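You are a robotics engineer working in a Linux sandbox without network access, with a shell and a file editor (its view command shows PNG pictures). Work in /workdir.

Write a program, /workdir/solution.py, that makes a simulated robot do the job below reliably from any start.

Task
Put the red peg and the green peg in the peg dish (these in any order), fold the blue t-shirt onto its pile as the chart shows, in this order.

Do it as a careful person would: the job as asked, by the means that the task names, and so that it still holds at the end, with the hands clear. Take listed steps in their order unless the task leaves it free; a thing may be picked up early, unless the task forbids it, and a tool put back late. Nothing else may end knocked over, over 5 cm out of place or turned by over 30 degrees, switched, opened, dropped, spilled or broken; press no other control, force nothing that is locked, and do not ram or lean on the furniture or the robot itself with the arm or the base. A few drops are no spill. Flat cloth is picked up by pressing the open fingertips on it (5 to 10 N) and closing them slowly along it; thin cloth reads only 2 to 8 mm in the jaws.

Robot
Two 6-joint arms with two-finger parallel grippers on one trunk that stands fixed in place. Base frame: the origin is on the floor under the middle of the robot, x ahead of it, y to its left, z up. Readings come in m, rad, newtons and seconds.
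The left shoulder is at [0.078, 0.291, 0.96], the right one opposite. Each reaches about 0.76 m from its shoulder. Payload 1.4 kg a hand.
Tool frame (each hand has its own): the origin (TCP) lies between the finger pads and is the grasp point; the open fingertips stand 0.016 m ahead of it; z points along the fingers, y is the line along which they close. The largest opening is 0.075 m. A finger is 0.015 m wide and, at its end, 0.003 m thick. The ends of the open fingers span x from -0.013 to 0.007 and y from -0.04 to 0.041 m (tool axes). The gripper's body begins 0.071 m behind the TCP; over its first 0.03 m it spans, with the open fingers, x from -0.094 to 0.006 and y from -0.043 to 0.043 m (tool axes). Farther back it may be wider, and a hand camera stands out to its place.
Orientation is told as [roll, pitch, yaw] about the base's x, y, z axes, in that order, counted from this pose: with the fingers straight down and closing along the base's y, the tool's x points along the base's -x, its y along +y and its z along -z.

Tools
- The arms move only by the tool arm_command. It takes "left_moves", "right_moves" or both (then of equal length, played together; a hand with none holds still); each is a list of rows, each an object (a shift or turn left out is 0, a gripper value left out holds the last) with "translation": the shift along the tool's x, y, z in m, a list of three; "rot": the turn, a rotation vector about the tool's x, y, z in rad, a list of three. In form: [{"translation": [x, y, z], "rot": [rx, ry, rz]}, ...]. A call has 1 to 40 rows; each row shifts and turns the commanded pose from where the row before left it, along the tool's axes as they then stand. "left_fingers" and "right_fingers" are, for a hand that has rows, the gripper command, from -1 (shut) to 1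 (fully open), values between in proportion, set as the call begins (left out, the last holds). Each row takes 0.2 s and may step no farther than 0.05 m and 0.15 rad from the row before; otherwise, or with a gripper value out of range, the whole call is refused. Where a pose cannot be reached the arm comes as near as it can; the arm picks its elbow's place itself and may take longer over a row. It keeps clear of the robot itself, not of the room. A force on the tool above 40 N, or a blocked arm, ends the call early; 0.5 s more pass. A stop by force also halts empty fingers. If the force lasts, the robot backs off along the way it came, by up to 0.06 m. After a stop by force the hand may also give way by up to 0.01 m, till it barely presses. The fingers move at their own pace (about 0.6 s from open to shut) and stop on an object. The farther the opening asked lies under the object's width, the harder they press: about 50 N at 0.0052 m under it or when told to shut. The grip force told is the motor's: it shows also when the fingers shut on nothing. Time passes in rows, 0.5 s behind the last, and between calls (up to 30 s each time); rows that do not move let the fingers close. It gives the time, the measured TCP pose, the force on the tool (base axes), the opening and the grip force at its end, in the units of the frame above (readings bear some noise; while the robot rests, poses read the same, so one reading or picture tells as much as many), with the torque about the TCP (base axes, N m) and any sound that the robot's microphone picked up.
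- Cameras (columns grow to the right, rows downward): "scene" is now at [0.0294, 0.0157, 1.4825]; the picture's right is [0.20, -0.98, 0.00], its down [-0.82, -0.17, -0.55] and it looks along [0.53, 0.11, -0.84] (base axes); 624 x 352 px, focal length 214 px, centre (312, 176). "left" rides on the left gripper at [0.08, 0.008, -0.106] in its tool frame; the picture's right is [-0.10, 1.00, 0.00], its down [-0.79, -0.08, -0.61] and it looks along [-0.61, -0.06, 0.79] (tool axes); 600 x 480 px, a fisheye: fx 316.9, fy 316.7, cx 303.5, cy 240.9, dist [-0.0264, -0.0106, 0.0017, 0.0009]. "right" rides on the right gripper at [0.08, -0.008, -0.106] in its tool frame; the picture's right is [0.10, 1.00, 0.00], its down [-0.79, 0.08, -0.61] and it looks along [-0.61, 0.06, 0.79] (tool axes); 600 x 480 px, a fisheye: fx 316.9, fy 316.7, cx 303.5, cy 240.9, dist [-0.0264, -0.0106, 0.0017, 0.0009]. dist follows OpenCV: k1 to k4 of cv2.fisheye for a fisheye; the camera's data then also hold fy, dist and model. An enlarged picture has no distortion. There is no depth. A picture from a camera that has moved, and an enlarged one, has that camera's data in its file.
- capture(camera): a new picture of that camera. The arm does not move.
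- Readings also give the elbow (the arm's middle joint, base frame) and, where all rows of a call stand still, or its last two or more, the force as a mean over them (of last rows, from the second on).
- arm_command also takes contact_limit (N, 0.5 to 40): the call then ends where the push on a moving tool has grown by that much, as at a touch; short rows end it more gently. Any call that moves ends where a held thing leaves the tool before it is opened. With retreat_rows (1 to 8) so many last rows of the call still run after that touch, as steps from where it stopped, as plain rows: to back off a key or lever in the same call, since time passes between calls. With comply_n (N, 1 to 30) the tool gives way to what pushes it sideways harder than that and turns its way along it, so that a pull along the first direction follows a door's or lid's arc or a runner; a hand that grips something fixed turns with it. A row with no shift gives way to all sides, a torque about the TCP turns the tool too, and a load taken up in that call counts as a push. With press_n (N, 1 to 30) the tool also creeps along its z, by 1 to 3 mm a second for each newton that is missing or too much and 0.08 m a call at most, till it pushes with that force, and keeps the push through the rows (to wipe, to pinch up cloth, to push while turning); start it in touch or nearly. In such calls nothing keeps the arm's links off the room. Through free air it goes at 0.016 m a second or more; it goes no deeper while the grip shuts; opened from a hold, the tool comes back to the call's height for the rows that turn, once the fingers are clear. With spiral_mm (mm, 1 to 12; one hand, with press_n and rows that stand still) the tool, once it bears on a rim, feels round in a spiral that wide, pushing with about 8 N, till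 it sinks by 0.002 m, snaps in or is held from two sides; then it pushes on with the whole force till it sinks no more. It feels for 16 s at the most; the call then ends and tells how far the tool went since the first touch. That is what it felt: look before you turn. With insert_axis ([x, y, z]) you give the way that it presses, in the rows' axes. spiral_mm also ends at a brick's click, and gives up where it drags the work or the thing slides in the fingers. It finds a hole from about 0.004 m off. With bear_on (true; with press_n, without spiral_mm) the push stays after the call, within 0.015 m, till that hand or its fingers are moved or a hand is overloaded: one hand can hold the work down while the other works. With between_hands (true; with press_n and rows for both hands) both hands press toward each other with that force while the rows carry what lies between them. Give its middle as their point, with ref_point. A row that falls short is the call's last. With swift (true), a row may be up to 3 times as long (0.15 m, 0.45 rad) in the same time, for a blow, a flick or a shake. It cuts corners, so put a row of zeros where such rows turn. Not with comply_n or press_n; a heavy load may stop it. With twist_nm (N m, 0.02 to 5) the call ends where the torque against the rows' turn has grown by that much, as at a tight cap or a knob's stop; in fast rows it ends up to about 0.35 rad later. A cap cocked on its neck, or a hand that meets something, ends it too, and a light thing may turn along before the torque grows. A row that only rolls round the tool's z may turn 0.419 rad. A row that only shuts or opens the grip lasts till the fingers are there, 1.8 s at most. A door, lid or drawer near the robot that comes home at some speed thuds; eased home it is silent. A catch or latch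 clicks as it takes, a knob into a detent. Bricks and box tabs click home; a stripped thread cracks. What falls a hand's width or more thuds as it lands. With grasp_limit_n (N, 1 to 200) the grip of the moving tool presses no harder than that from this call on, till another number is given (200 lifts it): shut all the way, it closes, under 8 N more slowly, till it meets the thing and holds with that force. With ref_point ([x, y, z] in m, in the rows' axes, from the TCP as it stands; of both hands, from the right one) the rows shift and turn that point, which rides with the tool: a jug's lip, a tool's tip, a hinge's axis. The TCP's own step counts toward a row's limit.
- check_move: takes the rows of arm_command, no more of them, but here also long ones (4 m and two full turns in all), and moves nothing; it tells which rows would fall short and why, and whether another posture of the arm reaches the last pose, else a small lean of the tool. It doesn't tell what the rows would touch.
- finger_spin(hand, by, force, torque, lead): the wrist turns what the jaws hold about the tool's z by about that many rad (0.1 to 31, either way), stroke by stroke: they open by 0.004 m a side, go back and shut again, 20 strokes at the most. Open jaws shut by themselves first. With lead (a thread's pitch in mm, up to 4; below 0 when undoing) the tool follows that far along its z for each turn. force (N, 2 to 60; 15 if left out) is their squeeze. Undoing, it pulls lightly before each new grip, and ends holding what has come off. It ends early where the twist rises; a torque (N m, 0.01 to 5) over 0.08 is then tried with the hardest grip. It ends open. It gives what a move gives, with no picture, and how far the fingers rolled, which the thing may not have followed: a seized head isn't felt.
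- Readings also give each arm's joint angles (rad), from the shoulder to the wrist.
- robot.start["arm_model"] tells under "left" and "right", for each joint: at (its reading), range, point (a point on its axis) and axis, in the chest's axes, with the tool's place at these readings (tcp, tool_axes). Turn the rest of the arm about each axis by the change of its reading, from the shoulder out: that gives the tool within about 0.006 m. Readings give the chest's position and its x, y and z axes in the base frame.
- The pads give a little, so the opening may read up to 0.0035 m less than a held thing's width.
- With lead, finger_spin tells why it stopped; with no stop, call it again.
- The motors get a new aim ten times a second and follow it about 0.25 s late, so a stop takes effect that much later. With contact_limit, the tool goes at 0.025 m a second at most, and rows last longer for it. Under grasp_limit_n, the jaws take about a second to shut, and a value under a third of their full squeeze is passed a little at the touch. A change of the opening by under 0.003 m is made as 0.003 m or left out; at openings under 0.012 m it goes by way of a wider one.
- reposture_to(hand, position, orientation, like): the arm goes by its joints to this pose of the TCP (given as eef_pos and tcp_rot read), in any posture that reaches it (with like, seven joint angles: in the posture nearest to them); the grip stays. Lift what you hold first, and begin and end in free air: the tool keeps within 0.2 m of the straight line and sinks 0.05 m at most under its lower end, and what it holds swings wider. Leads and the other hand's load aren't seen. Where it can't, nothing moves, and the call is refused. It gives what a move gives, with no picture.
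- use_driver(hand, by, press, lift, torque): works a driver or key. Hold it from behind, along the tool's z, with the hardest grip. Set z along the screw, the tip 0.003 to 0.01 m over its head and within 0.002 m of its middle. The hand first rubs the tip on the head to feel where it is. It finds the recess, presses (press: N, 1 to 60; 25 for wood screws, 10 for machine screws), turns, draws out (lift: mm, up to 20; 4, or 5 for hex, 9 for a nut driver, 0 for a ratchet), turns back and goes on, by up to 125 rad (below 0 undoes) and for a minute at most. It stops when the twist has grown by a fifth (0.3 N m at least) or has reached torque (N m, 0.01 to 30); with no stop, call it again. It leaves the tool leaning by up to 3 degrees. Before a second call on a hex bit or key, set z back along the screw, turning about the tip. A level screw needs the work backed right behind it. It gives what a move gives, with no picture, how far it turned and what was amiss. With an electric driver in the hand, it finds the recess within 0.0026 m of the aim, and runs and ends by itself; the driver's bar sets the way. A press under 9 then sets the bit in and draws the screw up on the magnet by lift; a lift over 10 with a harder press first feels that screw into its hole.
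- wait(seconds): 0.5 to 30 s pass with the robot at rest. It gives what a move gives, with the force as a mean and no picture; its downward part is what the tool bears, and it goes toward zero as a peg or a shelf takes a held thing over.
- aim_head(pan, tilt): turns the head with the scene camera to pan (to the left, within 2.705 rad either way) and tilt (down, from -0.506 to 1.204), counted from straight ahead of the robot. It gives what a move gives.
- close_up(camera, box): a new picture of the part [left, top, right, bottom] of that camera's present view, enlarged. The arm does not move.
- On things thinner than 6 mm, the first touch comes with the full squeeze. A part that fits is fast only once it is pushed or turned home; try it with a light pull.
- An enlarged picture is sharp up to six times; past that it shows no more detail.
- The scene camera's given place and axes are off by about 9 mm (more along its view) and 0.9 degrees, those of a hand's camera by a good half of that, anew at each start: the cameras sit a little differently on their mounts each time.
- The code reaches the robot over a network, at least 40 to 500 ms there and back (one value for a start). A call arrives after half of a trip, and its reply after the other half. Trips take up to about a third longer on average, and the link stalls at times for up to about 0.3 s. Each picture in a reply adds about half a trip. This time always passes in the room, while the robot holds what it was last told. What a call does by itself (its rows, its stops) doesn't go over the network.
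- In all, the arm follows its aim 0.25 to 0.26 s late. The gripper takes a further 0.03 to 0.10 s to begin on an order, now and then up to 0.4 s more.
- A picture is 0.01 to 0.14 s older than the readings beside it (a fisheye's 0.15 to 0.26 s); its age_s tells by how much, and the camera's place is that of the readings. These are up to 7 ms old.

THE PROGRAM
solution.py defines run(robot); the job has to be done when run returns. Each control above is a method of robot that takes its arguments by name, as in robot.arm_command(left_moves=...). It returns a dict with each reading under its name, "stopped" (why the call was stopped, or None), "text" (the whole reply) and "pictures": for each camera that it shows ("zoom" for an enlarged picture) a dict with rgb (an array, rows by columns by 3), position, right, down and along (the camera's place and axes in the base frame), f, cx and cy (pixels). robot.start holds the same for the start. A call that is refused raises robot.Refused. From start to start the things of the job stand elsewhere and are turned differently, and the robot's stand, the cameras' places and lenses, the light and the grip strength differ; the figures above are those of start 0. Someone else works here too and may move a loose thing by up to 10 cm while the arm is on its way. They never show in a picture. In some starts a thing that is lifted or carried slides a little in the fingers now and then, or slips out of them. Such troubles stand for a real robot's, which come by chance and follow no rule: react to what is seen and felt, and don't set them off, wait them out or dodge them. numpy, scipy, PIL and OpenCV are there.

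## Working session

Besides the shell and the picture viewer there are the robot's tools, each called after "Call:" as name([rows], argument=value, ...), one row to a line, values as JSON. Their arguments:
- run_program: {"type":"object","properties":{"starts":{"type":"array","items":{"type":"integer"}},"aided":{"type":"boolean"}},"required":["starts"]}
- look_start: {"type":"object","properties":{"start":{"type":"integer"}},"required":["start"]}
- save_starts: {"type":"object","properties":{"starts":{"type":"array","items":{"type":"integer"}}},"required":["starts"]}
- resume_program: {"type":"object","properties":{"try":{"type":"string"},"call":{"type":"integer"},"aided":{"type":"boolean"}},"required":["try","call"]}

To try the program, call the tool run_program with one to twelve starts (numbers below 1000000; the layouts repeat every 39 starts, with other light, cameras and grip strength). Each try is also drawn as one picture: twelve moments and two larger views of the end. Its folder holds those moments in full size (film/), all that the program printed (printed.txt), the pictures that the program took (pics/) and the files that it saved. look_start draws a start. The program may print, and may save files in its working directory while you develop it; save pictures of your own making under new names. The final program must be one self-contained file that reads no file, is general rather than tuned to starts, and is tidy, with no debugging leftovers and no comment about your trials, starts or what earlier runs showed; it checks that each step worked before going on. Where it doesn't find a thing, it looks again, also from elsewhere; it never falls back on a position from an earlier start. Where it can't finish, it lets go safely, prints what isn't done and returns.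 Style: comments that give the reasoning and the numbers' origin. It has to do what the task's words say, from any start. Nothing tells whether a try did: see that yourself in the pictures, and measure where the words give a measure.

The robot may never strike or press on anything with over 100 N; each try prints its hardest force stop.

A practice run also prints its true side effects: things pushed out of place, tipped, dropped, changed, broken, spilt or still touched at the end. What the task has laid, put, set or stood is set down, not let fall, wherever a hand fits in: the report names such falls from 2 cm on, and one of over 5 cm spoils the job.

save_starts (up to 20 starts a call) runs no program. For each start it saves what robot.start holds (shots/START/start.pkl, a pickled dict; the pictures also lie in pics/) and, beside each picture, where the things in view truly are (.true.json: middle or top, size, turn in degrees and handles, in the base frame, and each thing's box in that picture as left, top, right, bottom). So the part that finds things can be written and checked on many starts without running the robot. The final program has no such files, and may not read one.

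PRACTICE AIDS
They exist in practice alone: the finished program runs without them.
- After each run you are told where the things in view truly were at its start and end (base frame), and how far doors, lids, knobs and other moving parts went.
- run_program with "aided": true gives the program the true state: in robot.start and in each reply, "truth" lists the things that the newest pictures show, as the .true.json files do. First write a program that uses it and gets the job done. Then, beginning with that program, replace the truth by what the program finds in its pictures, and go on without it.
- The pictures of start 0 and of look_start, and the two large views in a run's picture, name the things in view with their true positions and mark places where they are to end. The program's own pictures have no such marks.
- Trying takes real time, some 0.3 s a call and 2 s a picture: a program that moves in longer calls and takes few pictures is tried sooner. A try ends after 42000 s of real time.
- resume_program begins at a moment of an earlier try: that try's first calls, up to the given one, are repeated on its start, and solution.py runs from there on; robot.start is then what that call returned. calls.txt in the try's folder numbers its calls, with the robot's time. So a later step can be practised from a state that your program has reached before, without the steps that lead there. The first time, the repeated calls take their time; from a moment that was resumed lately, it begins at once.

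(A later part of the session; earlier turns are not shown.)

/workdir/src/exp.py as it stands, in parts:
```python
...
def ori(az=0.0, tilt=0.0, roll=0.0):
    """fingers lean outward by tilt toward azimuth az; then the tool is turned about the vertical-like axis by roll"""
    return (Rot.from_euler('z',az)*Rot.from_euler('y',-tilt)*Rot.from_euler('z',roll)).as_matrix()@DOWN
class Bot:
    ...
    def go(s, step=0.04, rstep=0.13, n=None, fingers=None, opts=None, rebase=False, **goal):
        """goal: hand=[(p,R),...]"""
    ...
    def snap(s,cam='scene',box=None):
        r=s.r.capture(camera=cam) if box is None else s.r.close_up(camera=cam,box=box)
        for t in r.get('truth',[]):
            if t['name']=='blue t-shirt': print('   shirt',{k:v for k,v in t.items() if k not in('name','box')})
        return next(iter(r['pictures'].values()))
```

Call:
run_program(starts=[6], aided=true)

```text
start 6: the program ran to its end; ended at 34 s after 22 calls; force stops 0; side effects: gw tee is still touched; picture: runs/004_start6/film.png
truly, at the start (base frame, m): peg middle [0.386, 0.258, 0.748], turned -33.0 degrees; peg dish top [0.37, 0.458, 0.744], turned 1.0 degrees; peg middle [0.338, -0.443, 0.748], turned -161.0 degrees; blue t-shirt middle [0.542, 0.009, 0.766], its own corners (two of the hem, then the upper outer ends) [[0.561, 0.01, 0.741], [0.507, 0.049, 0.741], [0.472, 0.073, 0.745], [0.633, -0.031, 0.741]], the middle of its top edge [0.495, 0.114, 0.741], 24% lying open; peg dish middle [0.37, 0.458, 0.755], turned 1.0 degrees; folded blue t-shirt middle [0.638, -0.372, 0.771], turned -78.0 degrees; folded blue t-shirt middle [0.651, -0.371, 0.75], turned -80.0 degrees
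truly, at the end (base frame, m): peg middle [0.386, 0.258, 0.748], turned -33.0 degrees; peg dish top [0.37, 0.458, 0.744], turned 1.0 degrees; peg middle [0.338, -0.443, 0.748], turned -161.0 degrees; blue t-shirt middle [0.521, 0.006, 1.209], its own corners (two of the hem, then the upper outer ends) [[0.553, -0.005, 1.212], [0.51, 0.014, 1.135], [0.472, 0.034, 1.138], [0.588, -0.026, 1.192]], the middle of its top edge [0.511, 0.064, 1.109], 12% lying open; folded blue t-shirt middle [0.638, -0.372, 0.771], turned -78.0 degrees; folded blue t-shirt middle [0.651, -0.371, 0.75], turned -80.0 degrees
al 9.8 stop=None
   left p=[0.5386 0.0082 0.8494] err=[-1.4 -1.8 -0.6] rerr=[-1.1 -0.1  0.4] F=[-6.8, 4.4, 0.2] w=0.0751 gf=0.0
   shirt {'centre': [0.542, 0.009, 0.766], 'corners': [[0.528, 0.123, 0.748], [0.426, -0.004, 0.745], [0.517, -0.088, 0.771], [0.67, -0.034, 0.747]], 'top_z': 0.813, 'own_corners': [[0.561, 0.01, 0.741], [0.507, 0.049, 0.741], [0.472, 0.073, 0.745], [0.633, -0.031, 0.741]], 'lies_open': 0.24, 'neck': [0.495, 0.114, 0.741]}
t=26.2 real 88.0 stop=stopped in row 3 (left hand): the force on the tool changed by as much as was asked; the commanded pose now lies on the row's line, as far along as the tool got
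   left p=[ 0.5489 -0.0007  0.7726] err=[  8.9 -10.7  32.6] rerr=[-2.2 -2.2  0.3] F=[2.9, -1.8, 1.9] w=0.0751 gf=0.1
   !! stopped in row 3 (left hand): the force on the tool changed by as much as was asked; the commanded pose now lies on the row's line, as far along as the tool got
   shirt {'centre': [0.55, 0.006, 0.757], 'corners': [[0.517, 0.125, 0.742], [0.431, -0.006, 0.744], [0.522, -0.091, 0.764], [0.681, -0.032, 0.742]], 'top_z': 0.795, 'own_corners': [[0.565, 0.011, 0.741], [0.509, 0.047, 0.741], [0.477, 0.071, 0.749], [0.638, -0.034, 0.741]], 'lies_open': 0.25, 'neck': [0.504, 0.111, 0.742]}
t=29.6 real 102.5 stop=None
   left p=[ 0.5516 -0.0009  0.7747] err=[ 2.7 -0.2  2.1] rerr=[ 0.1 -0.6  0.1] F=[1.7, -0.6, 1.9] w=0.0137 gf=54.1
   shirt {'centre': [0.551, 0.001, 0.759], 'corners': [[0.52, 0.113, 0.742], [0.433, -0.025, 0.75], [0.602, -0.085, 0.761], [0.688, -0.03, 0.748]], 'top_z': 0.801, 'own_corners': [[0.566, 0.0, 0.741], [0.505, 0.035, 0.741], [0.474, 0.055, 0.752], [0.641, -0.036, 0.741]], 'lies_open': 0.22, 'neck': [0.503, 0.104, 0.742]}
t=33.3 real 140.1 stop=None
   left p=[0.5072 0.0174 1.2314] err=[  7.2  -2.6 -18.6] rerr=[1.3 3.  0.2] F=[-0.2, 2.1, -2.0] w=0.0133 gf=54.3
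   shirt {'centre': [0.521, 0.006, 1.208], 'corners': [[0.592, 0.036, 1.233], [0.472, 0.072, 1.159], [0.492, -0.06, 1.193], [0.602, -0.042, 1.197]], 'top_z': 1.289, 'own_corners': [[0.553, -0.005, 1.212], [0.51, 0.014, 1.135], [0.472, 0.033, 1.138], [0.589, -0.027, 1.193]], 'lies_open': 0.12, 'neck': [0.511, 0.063, 1.109]}
   shirt {'centre': [0.521, 0.006, 1.208], 'corners': [[0.592, 0.037, 1.233], [0.472, 0.072, 1.159], [0.492, -0.06, 1.192], [0.6, -0.041, 1.195]], 'top_z': 1.289, 'own_corners': [[0.553, -0.005, 1.212], [0.51, 0.014, 1.135], [0.472, 0.033, 1.138], [0.587, -0.026, 1.192]], 'lies_open': 0.12, 'neck': [0.511, 0.062, 1.109]}
```

```bash
cd /workdir; cat runs/$(ls runs | tail -1)/printed.txt
```

```text
t=1.5 real 4.5 stop=None
   left p=[0.2986 0.3002 0.9503] err=[-1.4  0.2  0.3] rerr=[-0.3  0.9  0.3] F=[2.2, -1.0, 0.5] w=0.0751 gf=0.1
   right p=[ 0.2988 -0.3028  0.9521] err=[-1.2 -2.8  2.1] rerr=[-0.4  0.5  0.3] F=[0.3, 0.4, 2.0] w=0.0751 gf=0.1
t=2.4 real 2.8 stop=None
   left p=[0.2985 0.3003 0.9502] err=[-1.5  0.3  0.2] rerr=[-0.3  1.   0.3] F=[0.8, 0.2, 0.8] w=0.0751 gf=0.0
   right p=[ 0.2987 -0.3027  0.9521] err=[-1.3 -2.7  2.1] rerr=[-0.4  0.5  0.3] F=[0.8, -1.3, 0.1] w=0.0751 gf=0.0
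t=3.3 real 2.2 stop=None
   left p=[0.2984 0.3003 0.9502] err=[-1.6  0.3  0.2] rerr=[-0.3  1.   0.3] F=[2.4, -0.5, 0.9] w=0.0751 gf=0.0
   right p=[ 0.2987 -0.3027  0.952 ] err=[-1.3 -2.7  2. ] rerr=[-0.4  0.5  0.3] F=[1.2, 0.5, 0.3] w=0.0751 gf=0.0
t=4.7 real 4.0 stop=None
   left p=[0.3026 0.3    0.8545] err=[2.6 0.  4.5] rerr=[-0.3 -0.3  0.2] F=[-0.3, 0.2, 3.1] w=0.0751 gf=0.0
   right p=[ 0.3001 -0.3028  0.8571] err=[ 0.1 -2.8  7.1] rerr=[-0.4 -0.3  0.2] F=[0.6, -0.1, 1.2] w=0.0751 gf=0.1
t=5.6 real 2.7 stop=None
   left p=[0.3025 0.3    0.8544] err=[2.5 0.  3.4] rerr=[-0.3 -0.3  0.2] F=[0.2, 0.9, 1.1] w=0.0751 gf=0.1
   right p=[ 0.2999 -0.3024  0.8569] err=[-0.1 -2.4  5.9] rerr=[-0.4 -0.2  0.2] F=[-0.9, 0.1, 1.3] w=0.0751 gf=0.1
t=6.6 real 3.1 stop=None
   left p=[0.3021 0.2992 0.8547] err=[ 2.1 -0.8  2.7] rerr=[-0.3 -0.3  0.1] F=[2.6, -0.2, 1.3] w=0.0751 gf=0.1
   right p=[ 0.2997 -0.3025  0.8567] err=[-0.3 -2.5  4.7] rerr=[-0.4 -0.1  0.2] F=[-1.9, -0.9, 0.6] w=0.0751 gf=0.0
t=8.1 real 3.1 stop=None
   left p=[0.2991 0.3005 0.945 ] err=[-0.9  0.5 -5. ] rerr=[-0.3  0.7  0.2] F=[-1.3, -1.2, -2.5] w=0.0751 gf=0.0
   right p=[ 0.3966 -0.2535  0.8041] err=[-3.4 -3.5  4.1] rerr=[-0.3 -0.1  0.2] F=[-5.2, -2.1, 0.4] w=0.0751 gf=0.0
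t=11.4 real 7.6 stop=stopped in row 2 (right hand): the force on the tool changed by as much as was asked; the commanded pose now lies on the row's line, as far along as the tool got
   right p=[ 0.4023 -0.2532  0.7563] err=[ 2.3 -3.2 26.3] rerr=[-0.3 -0.3  0.2] F=[-0.8, 0.1, 0.0] w=0.0751 gf=0.0
   !! stopped in row 2 (right hand): the force on the tool changed by as much as was asked; the commanded pose now lies on the row's line, as far along as the tool got
t=12.4 real 2.6 stop=None
   right p=[ 0.4023 -0.2532  0.7563] err=[0. 0. 0.] rerr=[0. 0. 0.] F=[0.4, 0.3, 0.0] w=0.0751 gf=0.1
t=14.2 real 4.2 stop=None
   right p=[ 0.4027 -0.253   0.7556] err=[ 0.4  0.2 -0.7] rerr=[ 0.1 -0.1  0.1] F=[-1.1, -0.5, 6.4] w=0.0747 gf=0.0
t=15.1 real 2.3 stop=None
   right p=[ 0.4027 -0.253   0.7556] err=[ 0.4  0.2 -0.7] rerr=[ 0.1 -0.1  0.1] F=[-2.1, -0.8, 7.3] w=0.0747 gf=0.0
   shirt {'centre': [0.542, 0.009, 0.766], 'corners': [[0.528, 0.123, 0.748], [0.426, -0.004, 0.745], [0.517, -0.088, 0.771], [0.67, -0.034, 0.747]], 'top_z': 0.813, 'own_corners': [[0.561, 0.01, 0.741], [0.507, 0.049, 0.741], [0.472, 0.073, 0.745], [0.633, -0.031, 0.741]], 'lies_open': 0.24, 'neck': [0.495, 0.114, 0.741]}
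t=17.6 real 7.2 stop=None
   right p=[ 0.3009 -0.3994  0.9315] err=[  0.9   0.6 -18.5] rerr=[-0.2  0.6 -0.1] F=[0.9, 0.5, -1.9] w=0.0751 gf=0.0
t=20.7 real 9.8 stop=None
   left p=[0.5386 0.0082 0.8494] err=[-1.4 -1.8 -0.6] rerr=[-1.1 -0.1  0.4] F=[-6.8, 4.4, 0.2] w=0.0751 gf=0.0
   shirt {'centre': [0.542, 0.009, 0.766], 'corners': [[0.528, 0.123, 0.748], [0.426, -0.004, 0.745], [0.517, -0.088, 0.771], [0.67, -0.034, 0.747]], 'top_z': 0.813, 'own_corners': [[0.561, 0.01, 0.741], [0.507, 0.049, 0.741], [0.472, 0.073, 0.745], [0.633, -0.031, 0.741]], 'lies_open': 0.24, 'neck': [0.495, 0.114, 0.741]}
t=26.2 real 88.0 stop=stopped in row 3 (left hand): the force on the tool changed by as much as was asked; the commanded pose now lies on the row's line, as far along as the tool got
   left p=[ 0.5489 -0.0007  0.7726] err=[  8.9 -10.7  32.6] rerr=[-2.2 -2.2  0.3] F=[2.9, -1.8, 1.9] w=0.0751 gf=0.1
   !! stopped in row 3 (left hand): the force on the tool changed by as much as was asked; the commanded pose now lies on the row's line, as far along as the tool got
   shirt {'centre': [0.55, 0.006, 0.757], 'corners': [[0.517, 0.125, 0.742], [0.431, -0.006, 0.744], [0.522, -0.091, 0.764], [0.681, -0.032, 0.742]], 'top_z': 0.795, 'own_corners': [[0.565, 0.011, 0.741], [0.509, 0.047, 0.741], [0.477, 0.071, 0.749], [0.638, -0.034, 0.741]], 'lies_open': 0.25, 'neck': [0.504, 0.111, 0.742]}
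t=29.6 real 102.5 stop=None
   left p=[ 0.5516 -0.0009  0.7747] err=[ 2.7 -0.2  2.1] rerr=[ 0.1 -0.6  0.1] F=[1.7, -0.6, 1.9] w=0.0137 gf=54.1
   shirt {'centre': [0.551, 0.001, 0.759], 'corners': [[0.52, 0.113, 0.742], [0.433, -0.025, 0.75], [0.602, -0.085, 0.761], [0.688, -0.03, 0.748]], 'top_z': 0.801, 'own_corners': [[0.566, 0.0, 0.741], [0.505, 0.035, 0.741], [0.474, 0.055, 0.752], [0.641, -0.036, 0.741]], 'lies_open': 0.22, 'neck': [0.503, 0.104, 0.742]}
t=33.3 real 140.1 stop=None
   left p=[0.5072 0.0174 1.2314] err=[  7.2  -2.6 -18.6] rerr=[1.3 3.  0.2] F=[-0.2, 2.1, -2.0] w=0.0133 gf=54.3
   shirt {'centre': [0.521, 0.006, 1.208], 'corners': [[0.592, 0.036, 1.233], [0.472, 0.072, 1.159], [0.492, -0.06, 1.193], [0.602, -0.042, 1.197]], 'top_z': 1.289, 'own_corners': [[0.553, -0.005, 1.212], [0.51, 0.014, 1.135], [0.472, 0.033, 1.138], [0.589, -0.027, 1.193]], 'lies_open': 0.12, 'neck': [0.511, 0.063, 1.109]}
   shirt {'centre': [0.521, 0.006, 1.208], 'corners': [[0.592, 0.037, 1.233], [0.472, 0.072, 1.159], [0.492, -0.06, 1.192], [0.6, -0.041, 1.195]], 'top_z': 1.289, 'own_corners': [[0.553, -0.005, 1.212], [0.51, 0.014, 1.135], [0.472, 0.033, 1.138], [0.587, -0.026, 1.192]], 'lies_open': 0.12, 'neck': [0.511, 0.062, 1.109]}
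```

View /workdir/view/a.png

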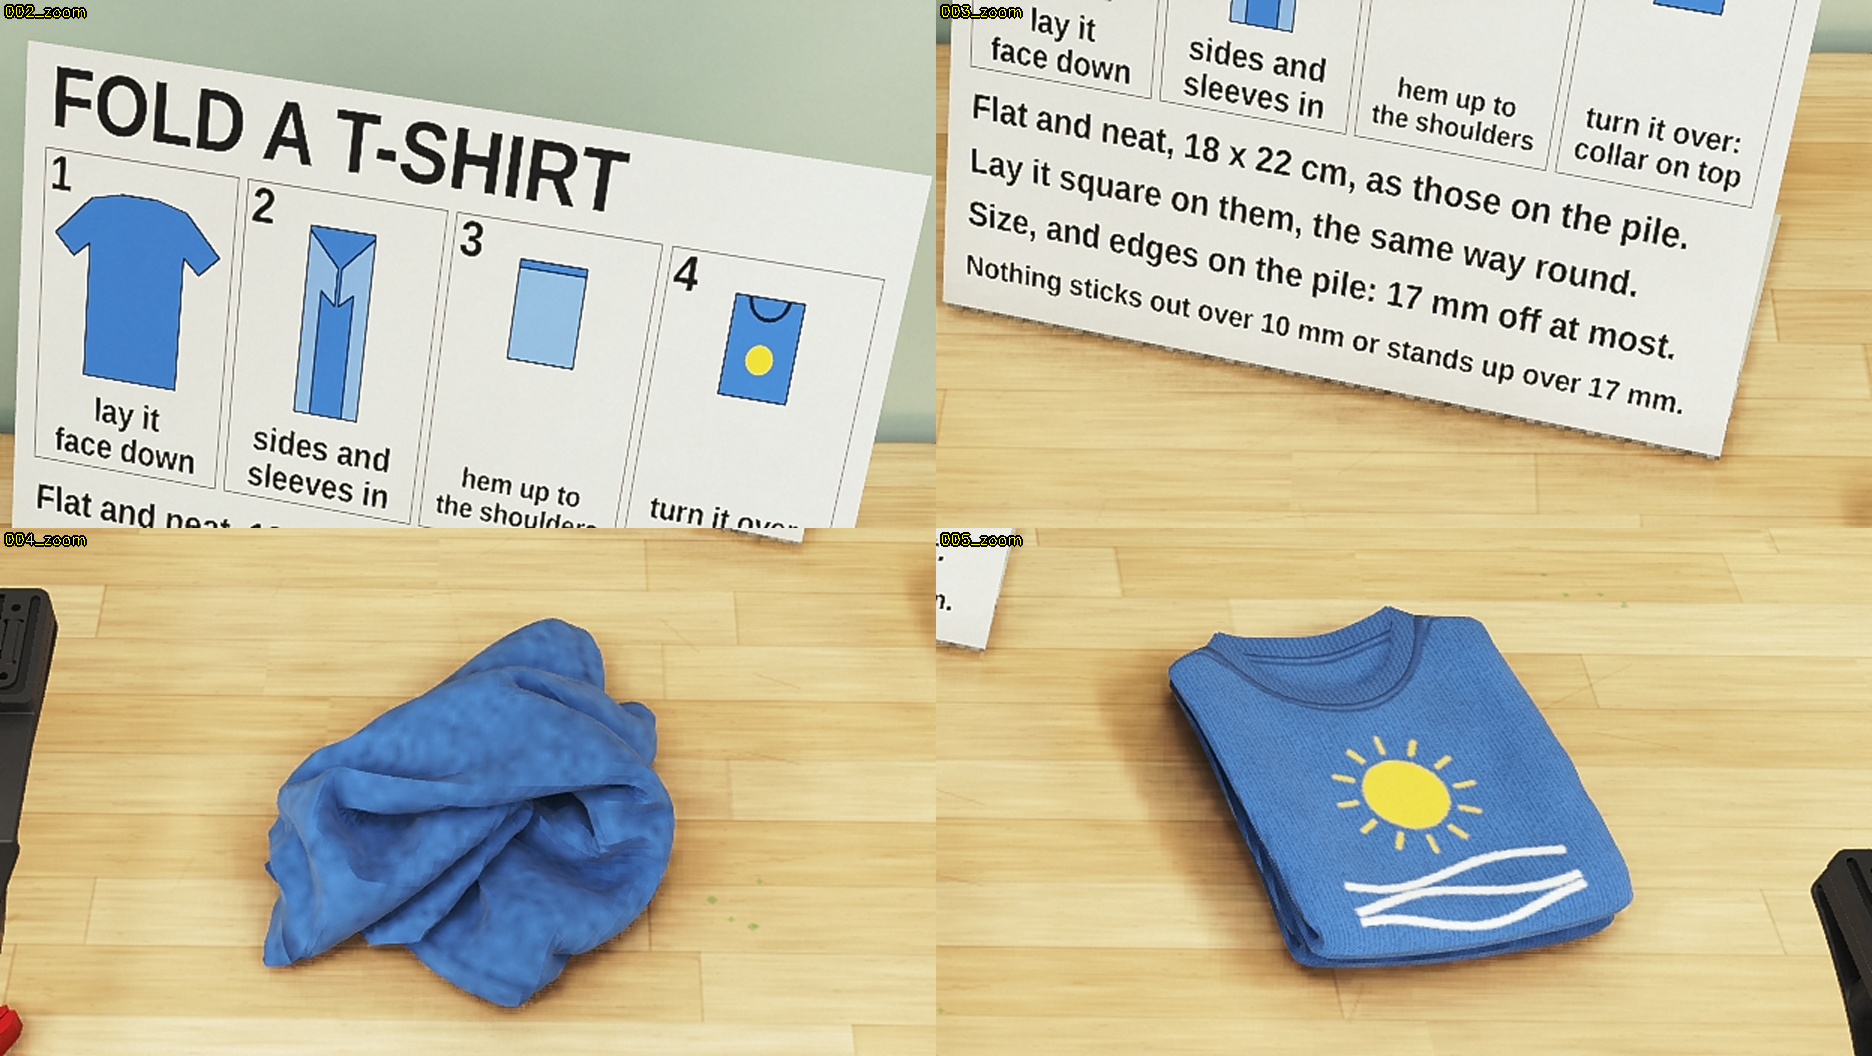

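View /workdir/view/a.png

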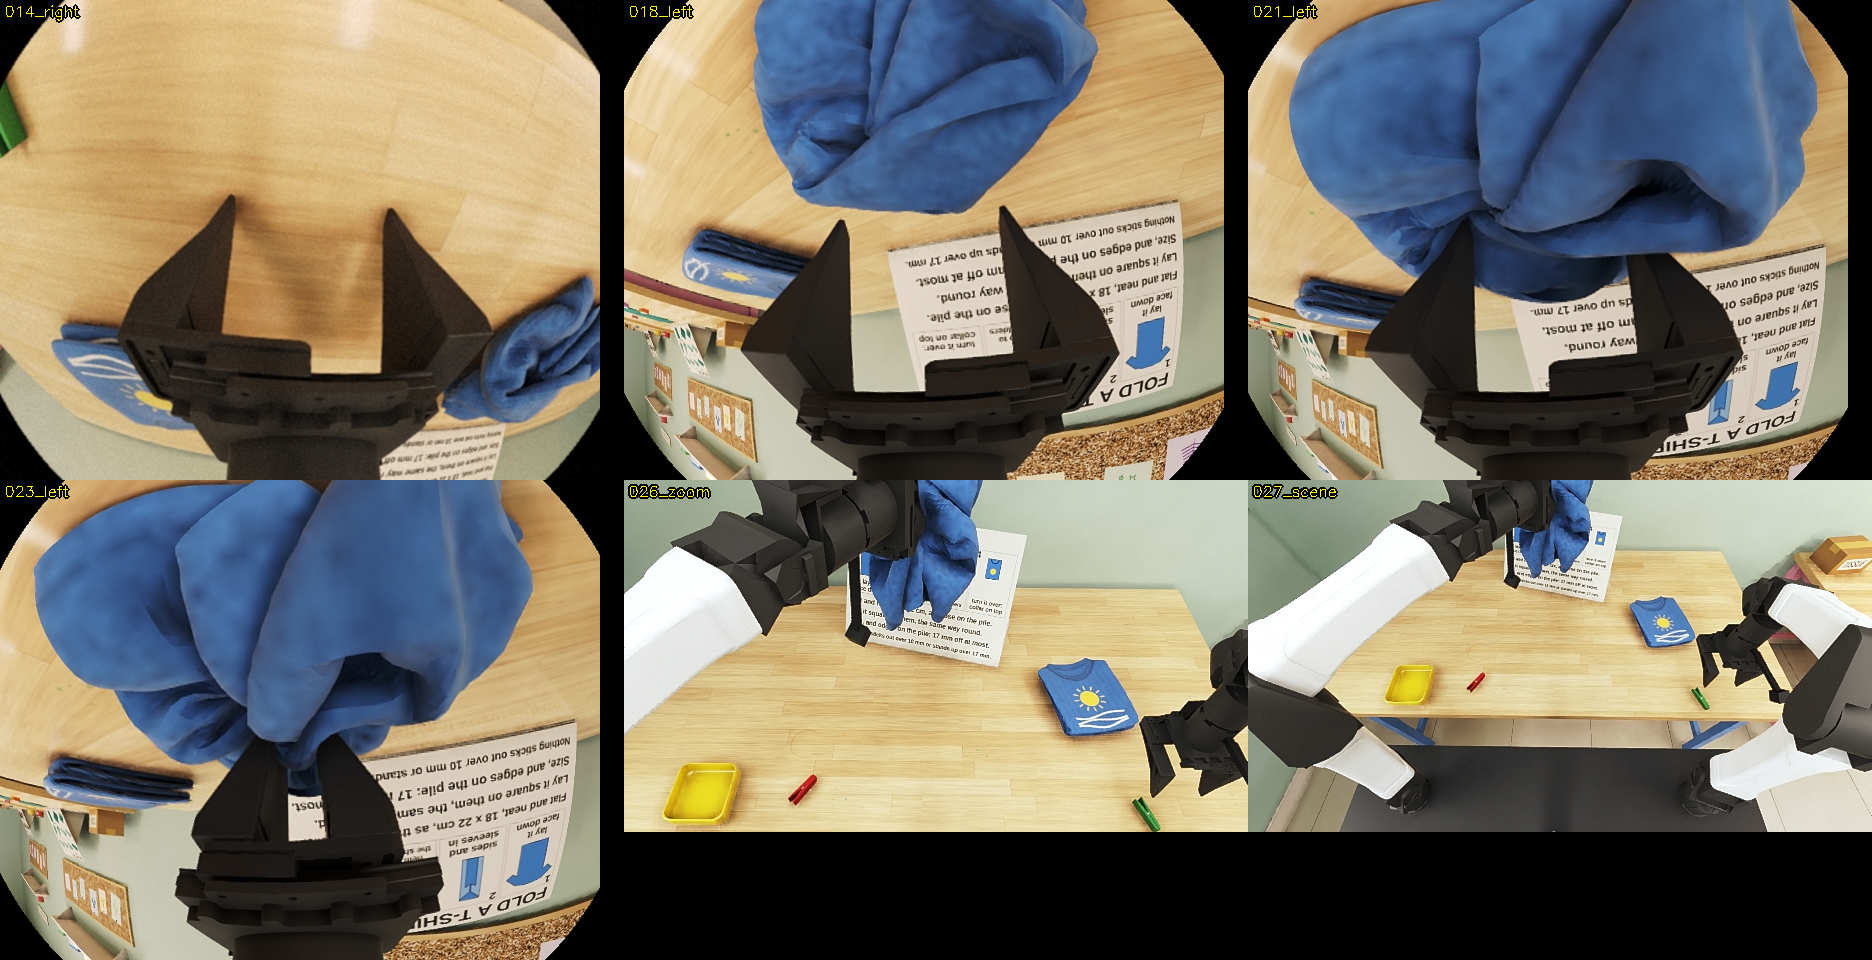

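```bash
cd /workdir; cat > src/cam.py <<'E'
import cv2
def project(c, P):
    d = np.asarray(P, float) - c['position']
    x, y, z = d @ c['right'], d @ c['down'], d @ c['along']
    if c.get('model') == 'fisheye':
        r = np.hypot(x, y) + 1e-12; t = np.arctan2(r, z); k = c['dist']
        td = t * (1 + k[0] * t**2 + k[1] * t**4 + k[2] * t**6 + k[3] * t**8)
        return np.stack([c['cx'] + c['f'] * td * x / r, c['cy'] + c['fy'] * td * y / r], -1)
    z = np.maximum(z, 1e-6)
    return np.stack([c['cx'] + c['f'] * x / z, c['cy'] + c['f'] * y / z], -1)
def ortho(c, x0, x1, y0, y1, res, z=0.74):
    X, Y = np.meshgrid(np.arange(x1, x0, -res), np.arange(y1, y0, -res), indexing='ij')
    uv = project(c, np.stack([X, Y, np.full_like(X, z)], -1)).astype(np.float32)
    return cv2.remap(c['rgb'], uv[..., 0], uv[..., 1], cv2.INTER_LINEAR)
E
cat > e.py <<'E'
def run(robot):
    import os
    print('start wall',time.time(),os.getcwd(),os.listdir('.'),os.cpu_count())
    b=Bot(robot)
    b.go(left=([0.2,0.45,1.0],ori(0.8,0.2)), right=([0.2,-0.45,1.0],ori(-0.8,0.2)))
    robot.aim_head(pan=0,tilt=1.0)
    b.snap('scene')
    b.snap('scene',[156,40,468,216])
    print('end wall',time.time())
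E
cat src/kin.py src/exp.py e.py > solution.py
```

```text
(no output)
```

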